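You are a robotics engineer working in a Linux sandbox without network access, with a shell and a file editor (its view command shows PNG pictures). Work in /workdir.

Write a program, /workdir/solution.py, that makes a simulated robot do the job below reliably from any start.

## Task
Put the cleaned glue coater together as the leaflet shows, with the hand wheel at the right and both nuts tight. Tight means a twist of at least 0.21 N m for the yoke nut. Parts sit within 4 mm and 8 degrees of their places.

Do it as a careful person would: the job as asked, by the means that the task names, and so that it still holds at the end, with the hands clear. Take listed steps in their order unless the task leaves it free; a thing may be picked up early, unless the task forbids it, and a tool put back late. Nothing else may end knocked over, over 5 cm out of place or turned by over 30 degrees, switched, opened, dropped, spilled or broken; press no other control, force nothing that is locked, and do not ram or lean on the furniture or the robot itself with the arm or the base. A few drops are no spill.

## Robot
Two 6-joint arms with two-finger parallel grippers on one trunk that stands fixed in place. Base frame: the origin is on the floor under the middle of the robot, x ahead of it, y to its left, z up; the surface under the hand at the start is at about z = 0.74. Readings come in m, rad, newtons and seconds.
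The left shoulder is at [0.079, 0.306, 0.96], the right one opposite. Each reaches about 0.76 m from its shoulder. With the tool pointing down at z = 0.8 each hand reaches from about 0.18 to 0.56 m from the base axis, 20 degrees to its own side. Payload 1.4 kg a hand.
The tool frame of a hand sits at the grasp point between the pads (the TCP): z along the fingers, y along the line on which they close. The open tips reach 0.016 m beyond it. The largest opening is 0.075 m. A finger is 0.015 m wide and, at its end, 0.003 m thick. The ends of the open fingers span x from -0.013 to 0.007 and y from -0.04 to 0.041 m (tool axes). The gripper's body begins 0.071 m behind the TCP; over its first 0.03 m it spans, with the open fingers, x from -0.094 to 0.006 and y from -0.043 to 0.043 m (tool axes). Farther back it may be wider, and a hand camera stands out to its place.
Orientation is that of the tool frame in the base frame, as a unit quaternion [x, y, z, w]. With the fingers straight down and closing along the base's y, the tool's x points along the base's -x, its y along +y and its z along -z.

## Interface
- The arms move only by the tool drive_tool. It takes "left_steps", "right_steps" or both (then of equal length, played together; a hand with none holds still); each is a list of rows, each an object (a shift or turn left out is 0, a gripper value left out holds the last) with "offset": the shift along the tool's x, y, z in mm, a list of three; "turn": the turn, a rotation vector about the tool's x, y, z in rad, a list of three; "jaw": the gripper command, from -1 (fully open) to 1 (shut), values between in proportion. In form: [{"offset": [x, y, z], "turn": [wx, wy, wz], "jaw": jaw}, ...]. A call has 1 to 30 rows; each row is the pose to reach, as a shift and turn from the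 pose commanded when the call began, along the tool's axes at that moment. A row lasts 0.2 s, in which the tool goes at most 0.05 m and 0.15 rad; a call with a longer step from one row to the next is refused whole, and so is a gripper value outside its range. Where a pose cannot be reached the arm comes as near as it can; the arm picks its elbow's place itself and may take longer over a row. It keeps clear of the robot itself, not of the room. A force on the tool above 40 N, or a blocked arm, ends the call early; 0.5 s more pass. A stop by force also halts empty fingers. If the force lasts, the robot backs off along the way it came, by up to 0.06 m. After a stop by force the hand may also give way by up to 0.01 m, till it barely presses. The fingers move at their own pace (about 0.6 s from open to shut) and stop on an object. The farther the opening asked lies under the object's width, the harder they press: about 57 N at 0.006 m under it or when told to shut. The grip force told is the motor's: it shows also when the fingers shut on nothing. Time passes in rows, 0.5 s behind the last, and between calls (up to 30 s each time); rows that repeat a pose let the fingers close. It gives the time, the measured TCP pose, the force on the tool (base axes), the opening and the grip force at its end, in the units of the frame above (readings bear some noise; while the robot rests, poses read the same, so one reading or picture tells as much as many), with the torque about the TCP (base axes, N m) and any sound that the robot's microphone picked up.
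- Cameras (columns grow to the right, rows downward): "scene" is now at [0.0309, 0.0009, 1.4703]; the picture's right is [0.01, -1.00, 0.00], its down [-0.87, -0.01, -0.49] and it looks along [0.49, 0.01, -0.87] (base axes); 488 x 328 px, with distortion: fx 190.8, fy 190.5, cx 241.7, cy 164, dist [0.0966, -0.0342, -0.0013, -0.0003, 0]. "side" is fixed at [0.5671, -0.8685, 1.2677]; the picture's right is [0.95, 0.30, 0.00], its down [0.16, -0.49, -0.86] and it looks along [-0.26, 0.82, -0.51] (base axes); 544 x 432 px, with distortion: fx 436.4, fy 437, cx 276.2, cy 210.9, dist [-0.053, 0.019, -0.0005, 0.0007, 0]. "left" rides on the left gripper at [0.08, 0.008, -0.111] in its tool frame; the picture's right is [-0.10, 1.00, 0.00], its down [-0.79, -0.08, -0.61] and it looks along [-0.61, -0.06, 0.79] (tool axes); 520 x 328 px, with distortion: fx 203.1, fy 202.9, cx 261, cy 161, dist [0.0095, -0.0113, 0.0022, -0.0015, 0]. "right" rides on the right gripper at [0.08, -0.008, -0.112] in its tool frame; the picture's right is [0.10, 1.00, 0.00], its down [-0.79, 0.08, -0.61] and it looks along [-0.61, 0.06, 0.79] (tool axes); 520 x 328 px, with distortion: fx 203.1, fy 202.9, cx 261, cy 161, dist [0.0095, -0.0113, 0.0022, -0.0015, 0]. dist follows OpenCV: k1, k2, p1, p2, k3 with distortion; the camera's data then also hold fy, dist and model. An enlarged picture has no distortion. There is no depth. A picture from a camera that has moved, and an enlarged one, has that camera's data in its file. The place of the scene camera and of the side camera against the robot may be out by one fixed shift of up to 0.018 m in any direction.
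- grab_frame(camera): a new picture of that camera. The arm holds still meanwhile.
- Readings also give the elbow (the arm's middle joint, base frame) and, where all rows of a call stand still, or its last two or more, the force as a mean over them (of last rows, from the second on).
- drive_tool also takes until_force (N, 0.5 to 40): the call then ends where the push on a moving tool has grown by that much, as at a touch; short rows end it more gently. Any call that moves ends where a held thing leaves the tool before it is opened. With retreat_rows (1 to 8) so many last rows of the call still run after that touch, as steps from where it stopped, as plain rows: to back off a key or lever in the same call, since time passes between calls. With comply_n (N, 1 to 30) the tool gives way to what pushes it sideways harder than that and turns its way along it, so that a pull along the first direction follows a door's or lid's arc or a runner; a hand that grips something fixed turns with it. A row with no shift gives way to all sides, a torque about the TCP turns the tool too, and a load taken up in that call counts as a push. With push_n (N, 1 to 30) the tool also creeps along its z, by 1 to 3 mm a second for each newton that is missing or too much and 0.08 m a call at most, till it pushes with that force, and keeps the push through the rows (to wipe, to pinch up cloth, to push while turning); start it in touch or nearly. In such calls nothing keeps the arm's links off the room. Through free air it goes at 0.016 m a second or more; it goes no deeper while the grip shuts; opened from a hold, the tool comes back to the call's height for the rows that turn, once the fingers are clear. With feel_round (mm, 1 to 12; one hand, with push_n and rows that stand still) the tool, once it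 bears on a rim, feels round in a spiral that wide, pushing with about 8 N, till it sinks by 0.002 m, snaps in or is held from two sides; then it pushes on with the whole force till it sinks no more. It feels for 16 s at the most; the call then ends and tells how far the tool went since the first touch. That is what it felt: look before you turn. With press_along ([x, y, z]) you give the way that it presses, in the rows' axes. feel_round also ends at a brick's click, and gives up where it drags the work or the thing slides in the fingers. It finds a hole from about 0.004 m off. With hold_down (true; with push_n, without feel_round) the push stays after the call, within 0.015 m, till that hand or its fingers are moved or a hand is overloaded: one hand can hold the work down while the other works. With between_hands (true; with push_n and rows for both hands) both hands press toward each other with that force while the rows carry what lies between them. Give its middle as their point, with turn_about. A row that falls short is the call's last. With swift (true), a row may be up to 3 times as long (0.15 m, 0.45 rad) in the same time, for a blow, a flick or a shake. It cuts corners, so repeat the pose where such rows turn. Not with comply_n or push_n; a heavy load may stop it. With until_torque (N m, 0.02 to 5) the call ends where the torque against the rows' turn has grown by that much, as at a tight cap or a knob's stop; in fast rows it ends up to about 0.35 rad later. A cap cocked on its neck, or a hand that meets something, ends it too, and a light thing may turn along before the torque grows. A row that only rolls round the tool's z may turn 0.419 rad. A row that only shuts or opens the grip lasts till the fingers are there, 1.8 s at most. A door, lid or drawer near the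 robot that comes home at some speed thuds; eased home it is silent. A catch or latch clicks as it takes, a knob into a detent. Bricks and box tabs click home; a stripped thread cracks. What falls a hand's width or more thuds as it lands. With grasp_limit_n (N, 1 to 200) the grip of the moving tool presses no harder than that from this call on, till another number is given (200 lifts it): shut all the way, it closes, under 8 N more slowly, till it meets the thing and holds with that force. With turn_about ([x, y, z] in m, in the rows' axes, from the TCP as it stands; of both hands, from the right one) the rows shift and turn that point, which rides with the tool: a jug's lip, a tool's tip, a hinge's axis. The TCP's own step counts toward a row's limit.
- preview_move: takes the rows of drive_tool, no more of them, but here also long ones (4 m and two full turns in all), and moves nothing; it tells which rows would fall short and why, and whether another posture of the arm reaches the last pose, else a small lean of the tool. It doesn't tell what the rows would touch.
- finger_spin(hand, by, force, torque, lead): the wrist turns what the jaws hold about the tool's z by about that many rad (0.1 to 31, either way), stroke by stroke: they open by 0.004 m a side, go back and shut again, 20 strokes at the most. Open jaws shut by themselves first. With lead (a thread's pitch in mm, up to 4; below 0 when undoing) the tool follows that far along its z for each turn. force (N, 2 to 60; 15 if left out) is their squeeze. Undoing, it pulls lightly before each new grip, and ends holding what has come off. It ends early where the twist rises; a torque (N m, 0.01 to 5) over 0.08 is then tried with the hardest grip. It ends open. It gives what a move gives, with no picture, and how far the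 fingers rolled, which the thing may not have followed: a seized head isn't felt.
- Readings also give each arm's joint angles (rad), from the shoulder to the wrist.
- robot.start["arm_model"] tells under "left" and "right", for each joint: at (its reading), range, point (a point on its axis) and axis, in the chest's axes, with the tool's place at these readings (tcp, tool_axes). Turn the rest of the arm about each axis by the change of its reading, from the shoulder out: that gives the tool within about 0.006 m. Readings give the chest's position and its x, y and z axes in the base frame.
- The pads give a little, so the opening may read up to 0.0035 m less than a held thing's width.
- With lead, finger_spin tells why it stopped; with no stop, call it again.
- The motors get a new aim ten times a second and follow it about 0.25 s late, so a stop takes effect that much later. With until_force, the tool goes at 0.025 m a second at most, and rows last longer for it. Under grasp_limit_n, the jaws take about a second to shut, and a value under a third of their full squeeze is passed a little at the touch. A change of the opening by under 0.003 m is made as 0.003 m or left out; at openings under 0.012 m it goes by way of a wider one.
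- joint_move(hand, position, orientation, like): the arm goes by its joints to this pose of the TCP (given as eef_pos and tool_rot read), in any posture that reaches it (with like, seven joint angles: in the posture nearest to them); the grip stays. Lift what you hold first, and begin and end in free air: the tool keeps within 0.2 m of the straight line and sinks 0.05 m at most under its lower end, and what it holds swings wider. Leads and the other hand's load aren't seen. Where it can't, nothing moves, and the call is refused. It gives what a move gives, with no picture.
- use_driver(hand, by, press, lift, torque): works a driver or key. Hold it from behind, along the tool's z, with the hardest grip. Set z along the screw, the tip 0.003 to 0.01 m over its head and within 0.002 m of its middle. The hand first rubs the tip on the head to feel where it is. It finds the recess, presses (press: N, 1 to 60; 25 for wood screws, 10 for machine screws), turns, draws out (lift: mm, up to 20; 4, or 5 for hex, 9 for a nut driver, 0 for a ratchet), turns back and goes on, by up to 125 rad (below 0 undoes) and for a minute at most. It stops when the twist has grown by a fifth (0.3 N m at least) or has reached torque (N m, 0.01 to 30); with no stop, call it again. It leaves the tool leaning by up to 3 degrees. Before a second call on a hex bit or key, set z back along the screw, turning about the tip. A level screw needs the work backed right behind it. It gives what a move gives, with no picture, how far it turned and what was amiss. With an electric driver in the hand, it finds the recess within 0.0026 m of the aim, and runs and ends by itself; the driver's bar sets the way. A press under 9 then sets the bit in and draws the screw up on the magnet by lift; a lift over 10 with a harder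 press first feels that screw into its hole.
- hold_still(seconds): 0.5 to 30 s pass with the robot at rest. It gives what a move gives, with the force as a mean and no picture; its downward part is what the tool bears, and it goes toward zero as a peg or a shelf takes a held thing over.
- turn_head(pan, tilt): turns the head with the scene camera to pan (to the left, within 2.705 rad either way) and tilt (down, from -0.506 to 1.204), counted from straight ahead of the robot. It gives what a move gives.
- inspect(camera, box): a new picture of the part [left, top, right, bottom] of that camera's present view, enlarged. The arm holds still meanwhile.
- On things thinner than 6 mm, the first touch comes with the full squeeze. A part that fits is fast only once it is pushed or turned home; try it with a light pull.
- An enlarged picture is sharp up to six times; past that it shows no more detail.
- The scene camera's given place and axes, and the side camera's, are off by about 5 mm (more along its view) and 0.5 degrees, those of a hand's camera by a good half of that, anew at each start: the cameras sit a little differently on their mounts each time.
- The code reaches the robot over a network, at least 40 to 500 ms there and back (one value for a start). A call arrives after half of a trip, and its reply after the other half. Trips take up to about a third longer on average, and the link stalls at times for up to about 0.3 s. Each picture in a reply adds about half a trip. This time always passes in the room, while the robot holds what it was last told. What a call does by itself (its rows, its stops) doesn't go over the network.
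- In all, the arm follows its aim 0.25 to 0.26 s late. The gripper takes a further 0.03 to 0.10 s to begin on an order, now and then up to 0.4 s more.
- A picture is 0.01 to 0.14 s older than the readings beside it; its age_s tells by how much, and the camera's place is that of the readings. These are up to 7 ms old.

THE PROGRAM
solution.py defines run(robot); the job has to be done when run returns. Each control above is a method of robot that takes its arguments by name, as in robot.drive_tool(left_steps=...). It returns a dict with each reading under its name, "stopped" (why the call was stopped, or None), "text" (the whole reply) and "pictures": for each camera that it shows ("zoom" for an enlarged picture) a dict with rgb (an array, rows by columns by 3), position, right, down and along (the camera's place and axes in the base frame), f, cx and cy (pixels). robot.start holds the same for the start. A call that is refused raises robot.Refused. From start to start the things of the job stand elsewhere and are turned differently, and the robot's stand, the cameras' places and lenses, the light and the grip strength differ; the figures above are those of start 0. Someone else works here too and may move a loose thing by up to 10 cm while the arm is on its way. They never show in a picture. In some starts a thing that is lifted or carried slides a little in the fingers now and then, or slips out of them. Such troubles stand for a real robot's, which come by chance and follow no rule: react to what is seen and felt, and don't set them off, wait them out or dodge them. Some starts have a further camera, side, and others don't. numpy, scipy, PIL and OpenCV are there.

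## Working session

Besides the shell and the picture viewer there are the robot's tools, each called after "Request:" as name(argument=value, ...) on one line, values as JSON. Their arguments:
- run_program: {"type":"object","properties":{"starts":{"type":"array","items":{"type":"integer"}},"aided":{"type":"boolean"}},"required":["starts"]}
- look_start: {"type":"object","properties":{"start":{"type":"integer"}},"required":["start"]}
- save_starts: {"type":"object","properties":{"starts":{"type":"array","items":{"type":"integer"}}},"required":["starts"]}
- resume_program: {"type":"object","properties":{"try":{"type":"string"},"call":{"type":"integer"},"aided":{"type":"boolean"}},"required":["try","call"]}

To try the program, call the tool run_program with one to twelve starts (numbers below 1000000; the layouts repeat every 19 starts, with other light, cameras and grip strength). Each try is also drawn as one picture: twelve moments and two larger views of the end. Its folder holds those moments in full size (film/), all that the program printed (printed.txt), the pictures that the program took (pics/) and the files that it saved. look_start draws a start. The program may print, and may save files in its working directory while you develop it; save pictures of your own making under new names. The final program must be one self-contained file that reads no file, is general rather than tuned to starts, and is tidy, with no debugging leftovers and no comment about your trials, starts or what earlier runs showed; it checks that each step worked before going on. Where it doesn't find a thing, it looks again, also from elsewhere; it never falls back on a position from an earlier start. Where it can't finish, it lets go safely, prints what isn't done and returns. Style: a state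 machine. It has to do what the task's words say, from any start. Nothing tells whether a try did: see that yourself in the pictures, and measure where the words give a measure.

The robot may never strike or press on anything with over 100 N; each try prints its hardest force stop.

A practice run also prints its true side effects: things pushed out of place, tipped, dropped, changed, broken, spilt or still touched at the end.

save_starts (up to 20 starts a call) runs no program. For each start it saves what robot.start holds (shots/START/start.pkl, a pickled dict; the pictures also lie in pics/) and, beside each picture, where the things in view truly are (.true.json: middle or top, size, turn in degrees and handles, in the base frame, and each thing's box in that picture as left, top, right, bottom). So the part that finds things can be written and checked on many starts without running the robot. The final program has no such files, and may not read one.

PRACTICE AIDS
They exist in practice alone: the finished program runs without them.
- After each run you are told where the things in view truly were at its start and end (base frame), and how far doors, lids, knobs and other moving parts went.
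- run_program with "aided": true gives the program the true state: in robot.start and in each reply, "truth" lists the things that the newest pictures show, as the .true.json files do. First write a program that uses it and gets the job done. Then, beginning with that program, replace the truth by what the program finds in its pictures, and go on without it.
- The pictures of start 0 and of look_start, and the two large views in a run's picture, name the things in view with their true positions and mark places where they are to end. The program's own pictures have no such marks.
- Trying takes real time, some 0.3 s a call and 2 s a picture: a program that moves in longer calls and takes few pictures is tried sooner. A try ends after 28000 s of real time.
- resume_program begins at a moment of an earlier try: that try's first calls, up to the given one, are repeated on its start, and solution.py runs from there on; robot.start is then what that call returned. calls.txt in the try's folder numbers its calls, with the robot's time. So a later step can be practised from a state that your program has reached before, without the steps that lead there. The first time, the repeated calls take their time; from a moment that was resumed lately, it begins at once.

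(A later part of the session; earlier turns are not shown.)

Request:
run_program(starts=[9,8,13,3], aided=true)

```text
start 9: the program ran to its end; ended at 167 s after 138 calls; force stops 0; side effects: none; picture: runs/007_start9/film.png
truly, at the start (base frame, m): coater frame middle [0.466, 0.019, 0.814], turned -95.0 degrees; glue trough middle [0.322, 0.409, 0.76], turned -58.0 degrees; feed table middle [0.325, 0.25, 0.773], turned 83.0 degrees; steel roller middle [0.426, 0.304, 0.777], turned -90.0 degrees; rubber roller middle [0.506, 0.315, 0.777], turned -90.0 degrees; yoke middle [0.58, 0.305, 0.761], turned -90.0 degrees; lower bearing middle [0.366, -0.353, 0.757], turned -158.0 degrees; middle bearing middle [0.328, -0.201, 0.77], turned 133.0 degrees; upper bearing middle [0.483, -0.453, 0.758], turned 4.0 degrees; spring sleeve middle [0.278, -0.393, 0.75], turned -124.0 degrees; lower bearing middle [0.435, -0.17, 0.757], turned -72.0 degrees; middle bearing middle [0.565, -0.487, 0.75], turned 70.0 degrees; upper bearing middle [0.426, -0.347, 0.761], turned -44.0 degrees; spring sleeve middle [0.518, -0.409, 0.759], turned 14.0 degrees; yoke nut middle [0.687, -0.29, 0.748], turned 162.0 degrees; yoke nut middle [0.756, -0.363, 0.748], turned -100.0 degrees
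truly, at the end (base frame, m): coater frame middle [0.466, 0.019, 0.814], turned -95.0 degrees; glue trough middle [0.322, 0.409, 0.76], turned -58.0 degrees; feed table middle [0.325, 0.25, 0.773], turned 83.0 degrees; steel roller middle [0.426, 0.304, 0.777], turned -90.0 degrees; rubber roller middle [0.506, 0.315, 0.777], turned -90.0 degrees; yoke middle [0.58, 0.305, 0.761], turned -90.0 degrees; lower bearing middle [0.366, -0.353, 0.757], turned -158.0 degrees; middle bearing middle [0.328, -0.201, 0.77], turned 133.0 degrees; upper bearing middle [0.483, -0.453, 0.758], turned 4.0 degrees; spring sleeve middle [0.278, -0.393, 0.75], turned -124.0 degrees; lower bearing middle [0.435, -0.17, 0.757], turned -72.0 degrees; middle bearing middle [0.565, -0.487, 0.75], turned 70.0 degrees; upper bearing middle [0.426, -0.347, 0.761], turned -44.0 degrees; spring sleeve middle [0.518, -0.409, 0.759], turned 14.0 degrees; yoke nut middle [0.687, -0.29, 0.748], turned 162.0 degrees; yoke nut middle [0.756, -0.363, 0.748], turned -100.0 degrees
 2.6 -0.1 -0.2 -0.7] [ 0.0052  0.0209  0.0105 -0.0137 -0.0051 -0.0061]
2 [-1.5 -2.9  1.6 -0.4  0.3 -0.6] [-0.5 -2.4  3.  -0.1 -0.2 -0.6] [ 0.0031  0.0217  0.011  -0.0152 -0.0055 -0.0062]
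2 [-2.3 -3.3  0.7 -0.5  0.4 -0.6] [-1.5 -2.4  2.6 -0.2 -0.  -0.6] [ 0.0015  0.0219  0.0096 -0.0173 -0.0066 -0.0079]
2 [-1.7 -2.7  0.6 -0.4  0.2 -0.5] [ 0.1 -1.8  2.3 -0.1 -0.1 -0.6] [ 0.0025  0.0177  0.0135 -0.0142 -0.0055 -0.0068]
5 [-0.3 -2.2 -0.3 -0.3  0.2 -0.5] [-0.5 -2.1  1.5 -0.1 -0.  -0.5] [ 0.0028  0.0179  0.0103 -0.0127 -0.0042 -0.0048]
5 [-0.7 -2.4 -0.4 -0.4  0.2 -0.5] [ 0.2 -1.8  1.6 -0.1 -0.1 -0.6] [ 0.0027  0.0167  0.0121 -0.0117 -0.0054 -0.0066]
5 [-1.3 -2.2 -0.1 -0.4  0.3 -0.4] [ 0.8 -1.7  3.  -0.1 -0.2 -0.5] [ 0.003   0.0163  0.0183 -0.017  -0.0052 -0.0042]
5 [-0.3 -2.3  0.9 -0.4  0.2 -0.5] [-0.1 -1.5  2.5 -0.1 -0.  -0.5] [ 0.0019  0.0166  0.0162 -0.0174 -0.0044 -0.0056]
5 [-0.7 -2.2 -0.4 -0.4  0.3 -0.4] [-0.4 -2.3  0.9 -0.1 -0.  -0.6] [ 0.0035  0.0173  0.0086 -0.0105 -0.0043 -0.0061]

start 8: the program ran to its end; ended at 205 s after 141 calls; force stops 0; side effects: none; picture: runs/007_start8/film.png
truly, at the start (base frame, m): coater frame middle [0.559, -0.006, 0.814], turned 150.0 degrees; glue trough middle [0.43, 0.38, 0.76], turned -90.0 degrees; feed table middle [0.393, 0.189, 0.773], turned 86.0 degrees; steel roller middle [0.526, 0.304, 0.777], turned -90.0 degrees; rubber roller middle [0.606, 0.315, 0.777], turned -90.0 degrees; yoke middle [0.68, 0.305, 0.761], turned -90.0 degrees; lower bearing middle [0.409, -0.183, 0.757], turned -167.0 degrees; middle bearing middle [0.563, -0.468, 0.75], turned -102.0 degrees; upper bearing middle [0.421, -0.383, 0.761], turned 135.0 degrees; spring sleeve middle [0.401, -0.231, 0.759], turned -88.0 degrees; lower bearing middle [0.545, -0.149, 0.757], turned 67.0 degrees; middle bearing middle [0.517, -0.258, 0.77], turned -113.0 degrees; upper bearing middle [0.506, -0.363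, 0.761], turned 174.0 degrees; spring sleeve middle [0.609, -0.312, 0.759], turned 89.0 degrees; yoke nut middle [0.687, -0.215, 0.757], turned -64.0 degrees; yoke nut middle [0.768, -0.301, 0.748], turned -73.0 degrees
truly, at the end (base frame, m): coater frame middle [0.559, -0.006, 0.814], turned 150.0 degrees; glue trough middle [0.43, 0.38, 0.76], turned -90.0 degrees; feed table middle [0.393, 0.189, 0.773], turned 86.0 degrees; steel roller middle [0.526, 0.304, 0.777], turned -90.0 degrees; rubber roller middle [0.606, 0.315, 0.777], turned -90.0 degrees; yoke middle [0.68, 0.305, 0.761], turned -90.0 degrees; lower bearing middle [0.409, -0.183, 0.757], turned -167.0 degrees; middle bearing middle [0.563, -0.468, 0.75], turned -102.0 degrees; upper bearing middle [0.421, -0.383, 0.761], turned 135.0 degrees; spring sleeve middle [0.401, -0.231, 0.759], turned -88.0 degrees; lower bearing middle [0.545, -0.149, 0.757], turned 67.0 degrees; middle bearing middle [0.517, -0.258, 0.77], turned -113.0 degrees; upper bearing middle [0.506, -0.363, 0.761], turned 174.0 degrees; spring sleeve middle [0.609, -0.312, 0.759], turned 89.0 degrees; yoke nut middle [0.687, -0.215, 0.757], turned -64.0 degrees; yoke nut middle [0.768, -0.301, 0.748], turned -73.0 degrees
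 2.  -0.3  0.1 -0.5] [ 0.0057  0.0128  0.0196 -0.0191 -0.0041 -0.0021]
2 [-3.9 -3.5 -3.4 -0.8  0.8 -0.4] [-1.2 -2.5  0.  -0.4  0.1 -0.3] [ 0.0015  0.016   0.0071 -0.0111 -0.0065 -0.0019]
2 [-2.4 -3.4 -2.2 -0.5  0.5 -0.3] [-0.1 -1.6  2.6 -0.2 -0.  -0.3] [ 0.002   0.0168  0.0162 -0.0174 -0.0038 -0.0016]
2 [-2.5 -3.2 -1.2 -0.5  0.7 -0.3] [-0.5 -2.1  2.5 -0.2  0.1 -0.3] [ 0.0031  0.0175  0.0152 -0.0186 -0.0025 -0.0008]
5 [-1.3 -2.1 -1.5 -0.3  0.2 -0.3] [-0.5 -1.7  1.5 -0.1 -0.1 -0.4] [ 0.0022  0.0194  0.0079 -0.009  -0.0032 -0.0033]
5 [-0.5 -1.9  0.7 -0.3  0.2 -0.3] [-0.1 -1.4  2.6 -0.1 -0.1 -0.2] [ 0.0019  0.0188  0.0133 -0.0136 -0.003  -0.0016]
5 [-1.5 -2.  -0.6 -0.3  0.3 -0.3] [-1.1 -1.9  1.6 -0.2  0.1 -0.3] [ 0.0019  0.018   0.0108 -0.0149 -0.0029 -0.002 ]
5 [-1.2 -1.4 -0.2 -0.3  0.2 -0.2] [-1.4 -1.4  1.3 -0.2 -0.  -0.3] [-0.0001  0.0192  0.0078 -0.0116 -0.0044 -0.0037]
5 [-1.7 -1.9 -1.5 -0.3  0.3 -0.2] [-0.9 -1.   0.9 -0.1 -0.1 -0.2] [-0.0001  0.0187  0.0064 -0.007  -0.0036 -0.0035]

start 13: the program ran to its end; ended at 189 s after 141 calls; force stops 0; side effects: none; picture: runs/007_start13/film.png
truly, at the start (base frame, m): coater frame middle [0.567, 0.008, 0.814], turned -173.0 degrees; glue trough middle [0.407, 0.406, 0.76], turned -87.0 degrees; feed table middle [0.429, 0.2, 0.773], turned -108.0 degrees; steel roller middle [0.531, 0.307, 0.777], turned -85.0 degrees; rubber roller middle [0.61, 0.325, 0.777], turned -85.0 degrees; yoke middle [0.685, 0.321, 0.761], turned -85.0 degrees; lower bearing middle [0.549, -0.232, 0.757], turned 138.0 degrees; middle bearing middle [0.406, -0.349, 0.77], turned 166.0 degrees; upper bearing middle [0.41, -0.405, 0.761], turned -173.0 degrees; spring sleeve middle [0.466, -0.405, 0.759],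 turned 99.0 degrees; lower bearing middle [0.524, -0.144, 0.757], turned 5.0 degrees; middle bearing middle [0.405, -0.263, 0.77], turned 120.0 degrees; upper bearing middle [0.584, -0.398, 0.761], turned -38.0 degrees; spring sleeve middle [0.503, -0.281, 0.759], turned -93.0 degrees; yoke nut middle [0.685, -0.231, 0.757], turned 65.0 degrees; yoke nut middle [0.708, -0.375, 0.757], turned -101.0 degrees
truly, at the end (base frame, m): coater frame middle [0.567, 0.008, 0.814], turned -173.0 degrees; glue trough middle [0.407, 0.406, 0.76], turned -87.0 degrees; feed table middle [0.429, 0.2, 0.773], turned -108.0 degrees; steel roller middle [0.531, 0.307, 0.777], turned -85.0 degrees; rubber roller middle [0.61, 0.325, 0.777], turned -85.0 degrees; yoke middle [0.685, 0.321, 0.761], turned -85.0 degrees; lower bearing middle [0.549, -0.232, 0.757], turned 138.0 degrees; middle bearing middle [0.406, -0.349, 0.77], turned 166.0 degrees; upper bearing middle [0.41, -0.405, 0.761], turned -173.0 degrees; spring sleeve middle [0.466, -0.405, 0.759], turned 99.0 degrees; lower bearing middle [0.524, -0.144, 0.757], turned 5.0 degrees; middle bearing middle [0.405, -0.263, 0.77], turned 120.0 degrees; upper bearing middle [0.584, -0.398, 0.761], turned -38.0 degrees; spring sleeve middle [0.503, -0.281, 0.759], turned -93.0 degrees; yoke nut middle [0.685, -0.231, 0.757], turned 65.0 degrees; yoke nut middle [0.708, -0.375, 0.757], turned -101.0 degrees
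 2.3 -0.2 -0.  -0.7] [ 0.0046  0.0181  0.0134 -0.017  -0.006  -0.0069]
2 [-1.3 -3.7 -0.8 -0.5  0.3 -0.6] [-1.1 -3.4  0.2 -0.2 -0.  -0.6] [ 0.0044  0.0199  0.0023 -0.0075 -0.0057 -0.0051]
2 [-0.3 -2.9  1.9 -0.5  0.2 -0.6] [-0.1 -2.7  2.  -0.4 -0.  -0.5] [ 0.0031  0.0166  0.0143 -0.0172 -0.0075 -0.0041]
2 [-2.  -3.6 -1.1 -0.6  0.5 -0.6] [ 0.4 -2.7  1.9 -0.2 -0.  -0.6] [ 0.0047  0.0157  0.0149 -0.016  -0.0056 -0.0048]
5 [-0.1 -2.7  0.8 -0.4  0.1 -0.5] [-0.5 -2.5  1.9 -0.3  0.1 -0.5] [ 0.0034  0.0168  0.0139 -0.0177 -0.0048 -0.0043]
5 [ 0.  -2.7  0.9 -0.4 -0.  -0.5] [-0.3 -2.3  2.6 -0.1 -0.2 -0.5] [ 0.003   0.0205  0.011  -0.0139 -0.0052 -0.0042]
5 [-0.3 -2.8  0.4 -0.4  0.1 -0.5] [ 0.1 -2.   2.  -0.1 -0.3 -0.5] [ 0.0024  0.0195  0.0096 -0.0098 -0.0063 -0.0045]
5 [ 0.  -2.3  0.5 -0.4  0.1 -0.5] [-0.3 -2.3  2.  -0.3 -0.1 -0.5] [ 0.0023  0.0187  0.011  -0.0135 -0.007  -0.0048]
5 [-0.8 -2.3  0.7 -0.5  0.2 -0.4] [ 0.3 -2.   2.3 -0.1 -0.1 -0.5] [ 0.0032  0.0175  0.0139 -0.014  -0.005  -0.0041]

start 3: the program ran to its end; ended at 148 s after 141 calls; force stops 0; side effects: none; picture: runs/007_start3/film.png
truly, at the start (base frame, m): coater frame middle [0.537, 0.065, 0.814], turned 80.0 degrees; glue trough middle [0.385, 0.437, 0.76], turned -91.0 degrees; feed table middle [0.36, 0.261, 0.773], turned -122.0 degrees; steel roller middle [0.479, 0.359, 0.777], turned -91.0 degrees; rubber roller middle [0.559, 0.368, 0.777], turned -91.0 degrees; yoke middle [0.633, 0.357, 0.761], turned -91.0 degrees; lower bearing middle [0.351, -0.303, 0.757], turned -178.0 degrees; middle bearing middle [0.345, -0.216, 0.77], turned 65.0 degrees; upper bearing middle [0.546, -0.197, 0.761], turned 151.0 degrees; spring sleeve middle [0.439, -0.297, 0.759], turned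 8.0 degrees; lower bearing middle [0.487, -0.122, 0.757], turned 71.0 degrees; middle bearing middle [0.452, -0.184, 0.77], turned -153.0 degrees; upper bearing middle [0.563, -0.273, 0.761], turned 113.0 degrees; spring sleeve middle [0.482, -0.332, 0.759], turned -93.0 degrees; yoke nut middle [0.748, -0.216, 0.748], turned 156.0 degrees; yoke nut middle [0.759, -0.305, 0.748], turned -104.0 degrees
truly, at the end (base frame, m): coater frame middle [0.537, 0.065, 0.814], turned 80.0 degrees; glue trough middle [0.385, 0.437, 0.76], turned -91.0 degrees; feed table middle [0.36, 0.261, 0.773], turned -122.0 degrees; steel roller middle [0.479, 0.359, 0.777], turned -91.0 degrees; rubber roller middle [0.559, 0.368, 0.777], turned -91.0 degrees; yoke middle [0.633, 0.357, 0.761], turned -91.0 degrees; lower bearing middle [0.351, -0.303, 0.757], turned -178.0 degrees; middle bearing middle [0.345, -0.216, 0.77], turned 65.0 degrees; upper bearing middle [0.546, -0.197, 0.761], turned 151.0 degrees; spring sleeve middle [0.439, -0.297, 0.759], turned 8.0 degrees; lower bearing middle [0.487, -0.122, 0.757], turned 71.0 degrees; middle bearing middle [0.452, -0.184, 0.77], turned -153.0 degrees; upper bearing middle [0.563, -0.273, 0.761], turned 113.0 degrees; spring sleeve middle [0.482, -0.332, 0.759], turned -93.0 degrees; yoke nut middle [0.748, -0.216, 0.748], turned 156.0 degrees; yoke nut middle [0.759, -0.305, 0.748], turned -104.0 degrees
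 2.4 -0.3 -0.2 -0.8] [ 0.0052  0.0189  0.0125 -0.0156 -0.0086 -0.0058]
2 [-0.2 -3.3  1.6 -0.4  0.1 -0.6] [ 0.7 -2.6  2.8 -0.2 -0.2 -0.6] [ 0.0043  0.0173  0.0163 -0.0168 -0.0068 -0.0048]
2 [-0.5 -2.7 -0.3 -0.5  0.2 -0.6] [ 1.3 -1.4  3.2 -0.1 -0.3 -0.5] [ 0.0025  0.0159  0.0194 -0.016  -0.0062 -0.0044]
2 [ 0.  -2.9 -0.5 -0.5  0.2 -0.6] [-0.1 -2.8  0.5 -0.3 -0.  -0.5] [ 0.0042  0.016   0.0088 -0.01   -0.0055 -0.0033]
5 [ 0.7 -2.1  1.5 -0.3 -0.  -0.5] [ 0.3 -2.1  1.9 -0.1 -0.3 -0.5] [ 0.0029  0.0189  0.0099 -0.0095 -0.0061 -0.0041]
5 [-0.1 -2.8  0.6 -0.4  0.1 -0.5] [ 0.  -2.3  2.1 -0.1 -0.1 -0.5] [ 0.0035  0.0188  0.0113 -0.0127 -0.0049 -0.0038]
5 [-1.9 -2.9 -1.8 -0.5  0.3 -0.4] [-0.1 -1.8  1.4 -0.1 -0.2 -0.5] [ 0.0021  0.0176  0.0099 -0.0101 -0.0054 -0.0051]
5 [ 0.  -2.4  1.5 -0.4  0.1 -0.4] [ 1.3 -1.7  4.2 -0.1 -0.3 -0.5] [ 0.0033  0.0175  0.0214 -0.0194 -0.006  -0.0037]
5 [-1.2 -2.9  0.5 -0.5  0.3 -0.4] [-0.4 -2.3  1.9 -0.3 -0.  -0.5] [ 0.0026  0.0175  0.0126 -0.0155 -0.006  -0.0048]
```

```bash
cd /workdir; ls -d runs/* | tail -4; for D in $(ls -d runs/* | tail -2); do grep . $D/printed.txt; done
```

```text
runs/007_start13
runs/007_start3
runs/007_start8
runs/007_start9
2 [ 0.5 -4.3  3.1 -0.2 -0.2 -0.6] [ 0.8 -3.8  2.  -0.1 -0.3 -0.6] [ 0.0077  0.0206  0.008  -0.0086 -0.005  -0.0015]
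2 [ 0.3 -3.1  2.7 -0.3  0.1 -0.5] [ 0.9 -2.7  2.  -0.3  0.1 -0.5] [ 0.0057  0.0128  0.0196 -0.0191 -0.0041 -0.0021]
2 [-3.9 -3.5 -3.4 -0.8  0.8 -0.4] [-1.2 -2.5  0.  -0.4  0.1 -0.3] [ 0.0015  0.016   0.0071 -0.0111 -0.0065 -0.0019]
2 [-2.4 -3.4 -2.2 -0.5  0.5 -0.3] [-0.1 -1.6  2.6 -0.2 -0.  -0.3] [ 0.002   0.0168  0.0162 -0.0174 -0.0038 -0.0016]
2 [-2.5 -3.2 -1.2 -0.5  0.7 -0.3] [-0.5 -2.1  2.5 -0.2  0.1 -0.3] [ 0.0031  0.0175  0.0152 -0.0186 -0.0025 -0.0008]
5 [-1.3 -2.1 -1.5 -0.3  0.2 -0.3] [-0.5 -1.7  1.5 -0.1 -0.1 -0.4] [ 0.0022  0.0194  0.0079 -0.009  -0.0032 -0.0033]
5 [-0.5 -1.9  0.7 -0.3  0.2 -0.3] [-0.1 -1.4  2.6 -0.1 -0.1 -0.2] [ 0.0019  0.0188  0.0133 -0.0136 -0.003  -0.0016]
5 [-1.5 -2.  -0.6 -0.3  0.3 -0.3] [-1.1 -1.9  1.6 -0.2  0.1 -0.3] [ 0.0019  0.018   0.0108 -0.0149 -0.0029 -0.002 ]
5 [-1.2 -1.4 -0.2 -0.3  0.2 -0.2] [-1.4 -1.4  1.3 -0.2 -0.  -0.3] [-0.0001  0.0192  0.0078 -0.0116 -0.0044 -0.0037]
5 [-1.7 -1.9 -1.5 -0.3  0.3 -0.2] [-0.9 -1.   0.9 -0.1 -0.1 -0.2] [-0.0001  0.0187  0.0064 -0.007  -0.0036 -0.0035]
2 [-0.1 -3.2  1.7 -0.2 -0.  -1. ] [ 0.8 -2.7  2.8  0.  -0.3 -0.8] [ 0.006   0.0203  0.0117 -0.0117 -0.0044 -0.0073]
2 [-0.4 -3.1  1.3 -0.3  0.1 -0.8] [ 0.  -3.   2.6 -0.1 -0.2 -0.7] [ 0.0052  0.0209  0.0105 -0.0137 -0.0051 -0.0061]
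2 [-1.5 -2.9  1.6 -0.4  0.3 -0.6] [-0.5 -2.4  3.  -0.1 -0.2 -0.6] [ 0.0031  0.0217  0.011  -0.0152 -0.0055 -0.0062]
2 [-2.3 -3.3  0.7 -0.5  0.4 -0.6] [-1.5 -2.4  2.6 -0.2 -0.  -0.6] [ 0.0015  0.0219  0.0096 -0.0173 -0.0066 -0.0079]
2 [-1.7 -2.7  0.6 -0.4  0.2 -0.5] [ 0.1 -1.8  2.3 -0.1 -0.1 -0.6] [ 0.0025  0.0177  0.0135 -0.0142 -0.0055 -0.0068]
5 [-0.3 -2.2 -0.3 -0.3  0.2 -0.5] [-0.5 -2.1  1.5 -0.1 -0.  -0.5] [ 0.0028  0.0179  0.0103 -0.0127 -0.0042 -0.0048]
5 [-0.7 -2.4 -0.4 -0.4  0.2 -0.5] [ 0.2 -1.8  1.6 -0.1 -0.1 -0.6] [ 0.0027  0.0167  0.0121 -0.0117 -0.0054 -0.0066]
5 [-1.3 -2.2 -0.1 -0.4  0.3 -0.4] [ 0.8 -1.7  3.  -0.1 -0.2 -0.5] [ 0.003   0.0163  0.0183 -0.017  -0.0052 -0.0042]
5 [-0.3 -2.3  0.9 -0.4  0.2 -0.5] [-0.1 -1.5  2.5 -0.1 -0.  -0.5] [ 0.0019  0.0166  0.0162 -0.0174 -0.0044 -0.0056]
5 [-0.7 -2.2 -0.4 -0.4  0.3 -0.4] [-0.4 -2.3  0.9 -0.1 -0.  -0.6] [ 0.0035  0.0173  0.0086 -0.0105 -0.0043 -0.0061]
```

```bash
cd /workdir; ls; wc -l src/* *.py ex/*
```

```text
built.py
cal6.pkl
calib.py
calib2.py
calib3.py
dev.py
ex
grip_view.py
kin.py
lg.py
meas.py
mont.py
pics
runs
shapes_p.py
shots
solution.py
src
start0
summ.py
v
  222 src/a_geom.py
  224 src/c_see.py
  446 built.py
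   13 calib.py
   37 calib2.py
   22 calib3.py
   20 dev.py
   18 grip_view.py
   49 kin.py
   12 lg.py
   19 meas.py
   12 mont.py
   88 shapes_p.py
  116 solution.py
   11 summ.py
   73 ex/head.py
 1382 total
```

```bash
cd /workdir; cat src/a_geom.py; cat src/c_see.py
```

```text
"""Puts the glue coater together as its leaflet shows.

Every part is known by its shape alone.  The head camera finds the parts, a
hand's camera measures each one before it is gripped and again, against the
frame, before it is fitted.  A state machine takes the leaflet's steps in
order and checks each of them in a picture.
"""
import itertools

import cv2
import numpy as np
from scipy.spatial import ConvexHull
from scipy.spatial.transform import Rotation

MM = 1e-3
DEG = np.pi / 180
EX, EY, EZ = np.eye(3)


# ---------------------------------------------------------------- poses

def rot(vector):
    """Rotation matrix of a rotation vector."""
    return cv2.Rodrigues(np.asarray(vector, float).reshape(3, 1))[0]


def rotvec(matrix):
    return Rotation.from_matrix(matrix[:3, :3]).as_rotvec()


def angle_between(A, B):
    """Angle by which the axes of two poses differ."""
    trace = np.sum(A[:3, :3] * B[:3, :3])
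    return float(np.arccos(np.clip((trace - 1) / 2, -1, 1)))


def pose(p=(0, 0, 0), R=None):
    T = np.eye(4)
    T[:3, 3] = p
    if R is not None:
        T[:3, :3] = R
    return T


def turn(axis, angle):
    return pose(R=rot(np.asarray(axis, float) * angle))


def inv(T):
    return pose(-T[:3, :3].T @ T[:3, 3], T[:3, :3].T)


def apply(T, points):
    return np.asarray(points) @ T[:3, :3].T + T[:3, 3]


def shifted(T, by):
    """The pose moved along the outer axes."""
    return pose(T[:3, 3] + by, T[:3, :3])


def nudged(T, step):
    """The pose moved by a shift and a turn about its origin (outer axes)."""
    return pose(T[:3, 3] + step[:3], rot(step[3:]) @ T[:3, :3])


def step_between(A, B):
    """The shift and turn that nudge A into B."""
    return np.r_[B[:3, 3] - A[:3, 3], rotvec(B[:3, :3] @ A[:3, :3].T)]


def blend(A, B, share):
    return nudged(A, step_between(A, B) * share)


def unit(v):
    v = np.asarray(v, float)
    return v / np.maximum(np.linalg.norm(v, axis=-1, keepdims=True), 1e-12)


def norm(v):
    return float(np.linalg.norm(v))


def wrap(angle):
    return (angle + np.pi) % (2 * np.pi) - np.pi


def yaw_of(T):
    return float(np.arctan2(T[1, 0], T[0, 0]))


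def swing(a, b):
    """The shortest rotation that takes direction a to direction b."""
    a, b = unit(a), unit(b)
    axis = np.cross(a, b)
    if norm(axis) < 1e-9:
        axis = np.cross(a, EX if abs(a[0]) < 0.9 else EY) * 1e-9
    return rot(unit(axis * 1e9) * np.arctan2(norm(axis), a @ b))


# ---------------------------------------------------------------- shapes

def box(x0, x1, y0, y1, z0, z1):
    """Corners of a box (all shapes are given in mm)."""
    return np.array(list(itertools.product((x0, x1), (y0, y1), (z0, z1))), float)


def ring(radius, sides=32):
    a = np.arange(sides) * 2 * np.pi / sides
    return radius * np.c_[np.cos(a), np.sin(a)]


def lathe(profile, at=(0, 0), sides=32):
    """Corners of a convex turned piece along z; profile: (z, radius) pairs."""
    return np.vstack([np.c_[ring(r, sides) + at, np.full(sides, z)] for z, r in profile])


def shaft(x0, x1, radius, sides=32):
    """Corners of a cylinder along x."""
    return lathe(((x0, radius), (x1, radius)), sides=sides)[:, [2, 0, 1]]


def rim(radius, z, at=(0, 0)):
    """The upper or lower edge of a hole along z, as a closed line."""
    return np.c_[ring(radius, 24) + at, np.full(24, z)]


class Shape:
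    """A solid made of convex pieces, with points spread along its edges."""

    def __init__(self, pieces, lines=(), spacing=1.5):
        self.pieces = [np.asarray(p, float) * MM for p in pieces]
        self.spacing = spacing * MM
        faces, edges = zip(*(self._hull(p) for p in self.pieces))
        self.planes = np.vstack(faces)
        self.first = np.cumsum([0] + [len(f) for f in faces[:-1]])
        self.corners = np.vstack(self.pieces)
        self.low, self.high = self.corners.min(0), self.corners.max(0)
        self.radius = float(np.linalg.norm(self.corners, axis=1).max())
        rows = [self._outer(self._spread(e), k) for k, e in enumerate(edges)]
        for points, normal in lines:
            points = np.asarray(points, float) * MM
            ends = np.roll(points, -1, 0)
            rows.append(self._spread([(a, b, normal, normal) for a, b in zip(points, ends)]))
        rows = np.vstack(rows)
        self.points, self.tangents = rows[:, 0:3], rows[:, 3:6]
        self.left, self.right, self.length = rows[:, 6:9], rows[:, 9:12], rows[:, 12]
        self.smooth = rows[:, 13] > 0

    @staticmethod
    def _hull(corners):
        hull = ConvexHull(corners)
        planes = hull.equations
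        key = planes * (1, 1, 1, 100)
        label = (np.abs(key[:, None] - key[None]).max(2) < 1e-4).argmax(1)
        edges = []
        for i, near in enumerate(hull.neighbors):
            for k, j in enumerate(near):
                if i < j and label[i] != label[j]:
                    a, b = corners[np.delete(hull.simplices[i], k)]
                    edges.append((a, b, planes[i, :3], planes[j, :3]))
        return planes[np.unique(label)], edges

    def _spread(self, edges):
        rows = []
        for a, b, left, right in edges:
            length = norm(b - a)
            count = max(1, round(length / self.spacing))
            along = (np.arange(count)[:, None] + 0.5) / count
            smooth = 0.93 < np.dot(left, right) < 1 - 1e-9
            rest = np.r_[(b - a) / length, left, right, length / count, smooth]
            rows.append(np.c_[a + along * (b - a), np.tile(rest, (count, 1))])
        return np.vstack(rows)

    def _outer(self, rows, piece):
        """Drops edge points that lie in the solid or on a seam of two pieces."""
        u = rows[:, 6:9]
        v = np.cross(rows[:, 3:6], u)
        a = (np.arange(24)[:, None, None] + 0.5) * np.pi / 12
        around = rows[:, :3] + 0.3 * MM * (np.cos(a) * u + np.sin(a) * v)
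        inside = (self._depths(around.reshape(-1, 3)) < 1e-7).reshape(24, len(rows), -1)
        own, every = inside[:, :, piece].sum(0), inside.any(2).sum(0)
        seam = (every > own) & ((every >= 11) & (every <= 14) | (rows[:, 13] > 0))
        return rows[(every < 23) & ~seam]

    def _depths(self, points):
        beyond = points @ self.planes[:, :3].T + self.planes[:, 3]
        return np.maximum.reduceat(beyond, self.first, axis=1)

    def clearance(self, points):
        """How far points lie outside the solid, at least (below 0: inside)."""
        return self._depths(points).min(1)

    def hides(self, points, eye, swell=-0.15 * MM):
        """Which points the solid hides from an eye."""
        if not len(points):
            return np.zeros(0, bool)
        start = (points @ self.planes[:, :3].T + (self.planes[:, 3] - swell)).astype(np.float32)
        end = (self.planes[:, :3] @ eye + self.planes[:, 3] - swell).astype(np.float32)
        with np.errstate(divide="ignore", invalid="ignore"):
            cross = start / (start - end)
        enter = np.where(start > 0, np.where(end > 0, 2, cross), 0)
        leave = np.where((end > 0) & (start <= 0), cross, 1)
        enter = np.maximum.reduceat(enter, self.first, axis=1)
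        leave = np.minimum.reduceat(leave, self.first, axis=1)
        return (enter < leave).any(1)

    def seen_from(self, eye, most=None):
        """The edge points that an eye sees, and which of them are on an outline."""
        ray = eye - self.points
        a = np.einsum("ij,ij->i", ray, self.left) > 0
        b = np.einsum("ij,ij->i", ray, self.right) > 0
        index = np.flatnonzero(np.where(self.smooth, a != b, a | b))
        weight = self.length[index]
        if most and len(index) > most:
            total = np.cumsum(weight)
            marks = (np.arange(most) + 0.5) * total[-1] / most
            chosen, counts = np.unique(np.searchsorted(total, marks), return_counts=True)
            index, weight = index[chosen], counts * total[-1] / most
        free = ~self.hides(self.points[index], eye)
        return index[free], weight[free], (a != b)[index[free]]


# ---------------------------------------------------------------- pictures

class View:
    """A picture without distortion and the pose of its camera."""

    def __init__(self, picture, camera=None):
        self.rgb = picture["rgb"]
        self.f = float(picture["f"])
        self.centre = np.array([picture["cx"], picture["cy"]], float)
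        self.size = np.array(self.rgb.shape[1::-1])
        self.T = camera_pose(picture) if camera is None else camera
        self._tones = {}

    @property
    def eye(self):
        return self.T[:3, 3]

    def project(self, points):
        local = (np.asarray(points) - self.eye) @ self.T[:3, :3]
        depth = np.maximum(local[..., 2], 1e-3)
        return self.centre + self.f * local[..., :2] / depth[..., None], depth

    def ray(self, pixel):
        flat = (np.asarray(pixel, float) - self.centre) / self.f
        return unit(np.concatenate([flat, np.ones_like(flat[..., :1])], -1) @ self.T[:3, :3].T)

    def on_level(self, pixel, z):
        """Where the rays of pixels meet a level plane."""
        ray = self.ray(pixel)
        return self.eye + ray * ((z - self.eye[2]) / np.minimum(ray[..., 2:], -1e-3))

    def within(self, pixels, margin=2):
        return np.all((pixels > margin) & (pixels < self.size - 1 - margin), axis=-1)

    def tones(self, blur=0.8):
        """Brightness and two colour differences, nearly free of the light's strength."""
        if blur not in self._tones:
            soft = cv2.GaussianBlur(self.rgb.astype(np.float32), (0, 0), blur)
            r, g, b = np.moveaxis(np.log(soft + 22), 2, 0)
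            self._tones[blur] = np.dstack([(r + g + b) / 3, 1.6 * (r - g), 1.2 * ((r + g) / 2 - b)])
        return self._tones[blur]


def camera_pose(picture):
    u, _, v = np.linalg.svd(np.c_[picture["right"], picture["down"], picture["along"]])
    return pose(picture["position"], u @ v)


class Edges:
    """The edges of a placed shape as a view should show them."""

    def __init__(self, view, shape, T, screens=(), most=500):
        back = inv(T)
        index, weight, outline = shape.seen_from(apply(back, view.eye), most)
        points = apply(T, shape.points[index])
        pixels, depth = view.project(points)
        keep = view.within(pixels) & (depth > 0.02)
        for other, place, swell in screens:
            back = inv(place)
            keep[keep] = ~other.hides(apply(back, points[keep]), apply(back, view.eye), swell)
        self.index, self.outline = index[keep], outline[keep]
        self.points, self.pixels, self.depth = points[keep], pixels[keep], depth[keep]
        ahead = self.points + 1e-4 * shape.tangents[self.index] @ T[:3, :3].T
        along = (view.project(ahead)[0] - self.pixels) / 1e-4
        self.weight = weight[keep] * np.linalg.norm(along, axis=1)
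        self.along = unit(along)
        self.across = self.along[:, ::-1] * (1, -1)

    def __len__(self):
        return len(self.index)

    def search(self, view, reach):
        """For each point the likeliest edge across it: offset (px) and firmness."""
        stride = max(1.0, reach / 8)
        count = int(np.ceil(reach / stride)) + 2
        steps = np.arange(-count, count + 1) * stride
        grid = (self.pixels[:, None, None] + steps[None, :, None, None] * self.across[:, None, None]
                + np.array([-1.5, 0, 1.5])[None, None, :, None] * stride * self.along[:, None, None])
        grid = grid.reshape(len(self), -1, 2).astype(np.float32)
        tones = view.tones(0.8 if stride < 1.5 else 1.6)
        strip = cv2.remap(tones, grid[..., 0], grid[..., 1], cv2.INTER_LINEAR,
                          borderMode=cv2.BORDER_REPLICATE).reshape(len(self), -1, 3, 3)
        mean = strip.mean(2)
        rise = np.linalg.norm(mean[:, 2:] - mean[:, :-2], axis=2)
        slant = np.linalg.norm(strip[:, 1:-1, 2] - strip[:, 1:-1, 0], axis=2) / 1.5
        before, here, after = rise[:, :-2], rise[:, 1:-1], rise[:, 2:]
        peak = (here >= before) & (here > after)
        shift = 0.5 * (after - before) / np.maximum(2 * here - before - after, 1e-6)
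        offsets = steps[2:-2] + np.clip(shift, -0.5, 0.5) * stride
        clear = np.maximum(here - 1.5 * slant[:, 1:-1], 0)
        firm = peak * clear ** 2 / (clear ** 2 + 0.05 ** 2)
        best = (firm * here ** 0.3 * np.exp(-1.5 * (offsets / reach) ** 2)).argmax(1)
        rows = np.arange(len(self))
        return offsets[rows, best], firm[rows, best]

    def slopes(self, view, origin):
        """How the offsets change with a shift and a turn about origin."""
        flat = (self.pixels - view.centre) / view.f
        local = np.c_[self.across, -np.einsum("ij,ij->i", self.across, flat)]
        push = local @ view.T[:3, :3].T * (view.f / self.depth)[:, None]
        return np.c_[push, np.cross(self.points - origin, push)]


class Fit:
    """A fitted pose, how sure it is, and how well the pictures bear it out."""

    def __init__(self, T, information, found, expected):
        self.T, self.information = T, information
        self.found, self.expected = found, expected
        self.share = found / max(expected, 1e-9)
        self.score = found - 0.45 * expected


def prior(shift, turn_by, axes=None):
    """Information matrix of a pose known within so many m and rad."""
    spread = np.r_[np.broadcast_to(shift, 3), np.broadcast_to(turn_by, 3)].astype(float)
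    frame = np.kron(np.eye(2), np.eye(3) if axes is None else axes[:3, :3])
    return frame @ np.diag(spread ** -2.0) @ frame.T


def fit(views, bodies, T, known=None, reach=3 * MM, screens=(), anchor=None, most=500):
    """Moves a rigid group of shapes till their edges lie on those in the views.

    bodies are (shape, pose in the group) pairs; screens are (shape, pose, swell)
    of things that may hide them; known is the information about anchor.
    """
    anchor = T if anchor is None else anchor
    known = prior(0.02, 0.3) if known is None else known
    scale = [v.f / norm(v.eye - T[:3, 3]) for v in views]
    reaches = [max(reach * s, 2.5) for s in scale]
    last = 0
    while last < 2:
        last += max(reaches) <= 2.5
        rows, found, expected = [], 0.0, 0.0
        for view, wide in zip(views, reaches):
            for k, (shape, place) in enumerate(bodies):
                others = [(s, T @ p, -0.15 * MM) for j, (s, p) in enumerate(bodies) if j != k]
                edges = Edges(view, shape, T @ place, list(screens) + others, most)
                if not len(edges):
                    continue
                offset, firm = edges.search(view, wide)
                weight = edges.weight * np.where(edges.outline, 1.0, 0.6)
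                found += weight @ (firm * np.exp(-0.5 * (offset / 1.2) ** 2))
                expected += weight.sum()
                rows.append(np.c_[edges.slopes(view, T[:3, 3]), offset,
                                  firm * weight / 12, np.full(len(edges), wide / 3.5)])
        if not rows:
            return Fit(T, known, 0.0, 0.0)
        rows = np.vstack(rows)
        slopes, offset, weight, noise = rows[:, :6], rows[:, 6], rows[:, 7], rows[:, 8]
        pull = step_between(T, anchor)
        step = np.zeros(6)
        for soft in (3.0, 2.0, 1.5, 1.2):
            miss = (offset - slopes @ step) / (noise * soft)
            trust = weight / noise ** 2 / (1 + miss ** 2) ** 2
            information = slopes.T @ (slopes * trust[:, None]) + known
            step = np.linalg.solve(information, slopes.T @ (trust * offset) + known @ pull)
        T = nudged(T, step)
        reaches = [max(r * 0.65, 2.5) for r in reaches]
    return Fit(T, information, found, expected)


class Outlines:
    """A reduced picture's edges, sorted by direction, for sliding shapes over."""

    BINS = 12

    def __init__(self, view, shrink):
        self.view, self.shrink = view, max(shrink, 1.0)
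        size = np.round(view.size / self.shrink).astype(int)
        self.ratio = size / view.size
        tones = cv2.resize(view.tones(max(0.8, round(0.4 * self.shrink, 1))), tuple(size),
                           interpolation=cv2.INTER_AREA)
        dx = cv2.Sobel(tones, cv2.CV_32F, 1, 0) / 4
        dy = cv2.Sobel(tones, cv2.CV_32F, 0, 1) / 4
        xx, yy, xy = (dx * dx).sum(2), (dy * dy).sum(2), (dx * dy).sum(2)
        rise = np.sqrt(np.hypot(xx - yy, 2 * xy))
        way = 0.5 * np.arctan2(2 * xy, xx - yy)
        cols, rows = np.meshgrid(*(np.arange(n, dtype=np.float32) for n in size))
        beside = [cv2.remap(rise, cols + s * np.cos(way), rows + s * np.sin(way), cv2.INTER_LINEAR,
                            borderMode=cv2.BORDER_REPLICATE) for s in (-1, 1)]
        firm = (rise >= np.maximum(*beside)) * rise ** 2 / (rise ** 2 + 0.08 ** 2)
        maps = []
        for k in range(self.BINS):
            m = (firm * np.maximum(np.cos(2 * (way - k * np.pi / self.BINS)), 0) ** 3).astype(np.float32)
            near = cv2.dilate(m, np.ones((3, 3), np.uint8))
            far = cv2.dilate(m, cv2.getStructuringElement(cv2.MORPH_ELLIPSE, (5, 5)))
            maps.append(np.maximum(np.maximum(m, 0.8 * near), 0.45 * far))
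        self.maps = np.array(maps) - 0.35
        self.pad = 0

    def slide(self, edges, span, stride=1):
        """Scores of the edges at shifts up to span px of the full picture."""
        count = int(span / self.shrink / stride) * stride
        if count + 1 > self.pad:
            self.pad = count + 1
            self.padded = np.pad(self.maps, ((0, 0), (self.pad,) * 2, (self.pad,) * 2),
                                 constant_values=-0.1)
        _, height, width = self.padded.shape
        steps = np.arange(-count, count + 1, stride)
        cells = np.round(np.vstack([(e.pixels + 0.5) * self.ratio - 0.5 for e in edges]))
        cells = cells.astype(int) + self.pad
        across = np.vstack([e.across for e in edges])
        bins = np.round(np.arctan2(across[:, 1], across[:, 0]) * self.BINS / np.pi).astype(int)
        start = ((bins % self.BINS) * height + cells[:, 1]) * width + cells[:, 0]
        weight = np.concatenate([e.weight * np.where(e.outline, 1.0, 0.6) for e in edges])
        taken = self.padded.ravel()[start[:, None] + (steps[:, None] * width + steps).ravel()]
        scores = (weight.astype(np.float32) @ taken).reshape(len(steps), -1)
        return scores, steps

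    def best(self, bodies, T, span, screens=(), most=160, stride=1):
        """Score and pose of a group's best place up to span m sideways from T."""
        view = self.view
        edges = [Edges(view, shape, T @ place, screens, most) for shape, place in bodies]
        if not sum(len(e) for e in edges):
            return -np.inf, T
        pixel, depth = view.project(T[:3, 3])
        scores, steps = self.slide(edges, span * view.f / depth, stride)
        row, col = np.unravel_index(scores.argmax(), scores.shape)
        moved = pixel + np.array([steps[col], steps[row]]) / self.ratio
        about = pose(view.eye) @ pose(R=swing(view.ray(pixel), view.ray(moved))) @ pose(-view.eye)
        return float(scores[row, col]), about @ T
```

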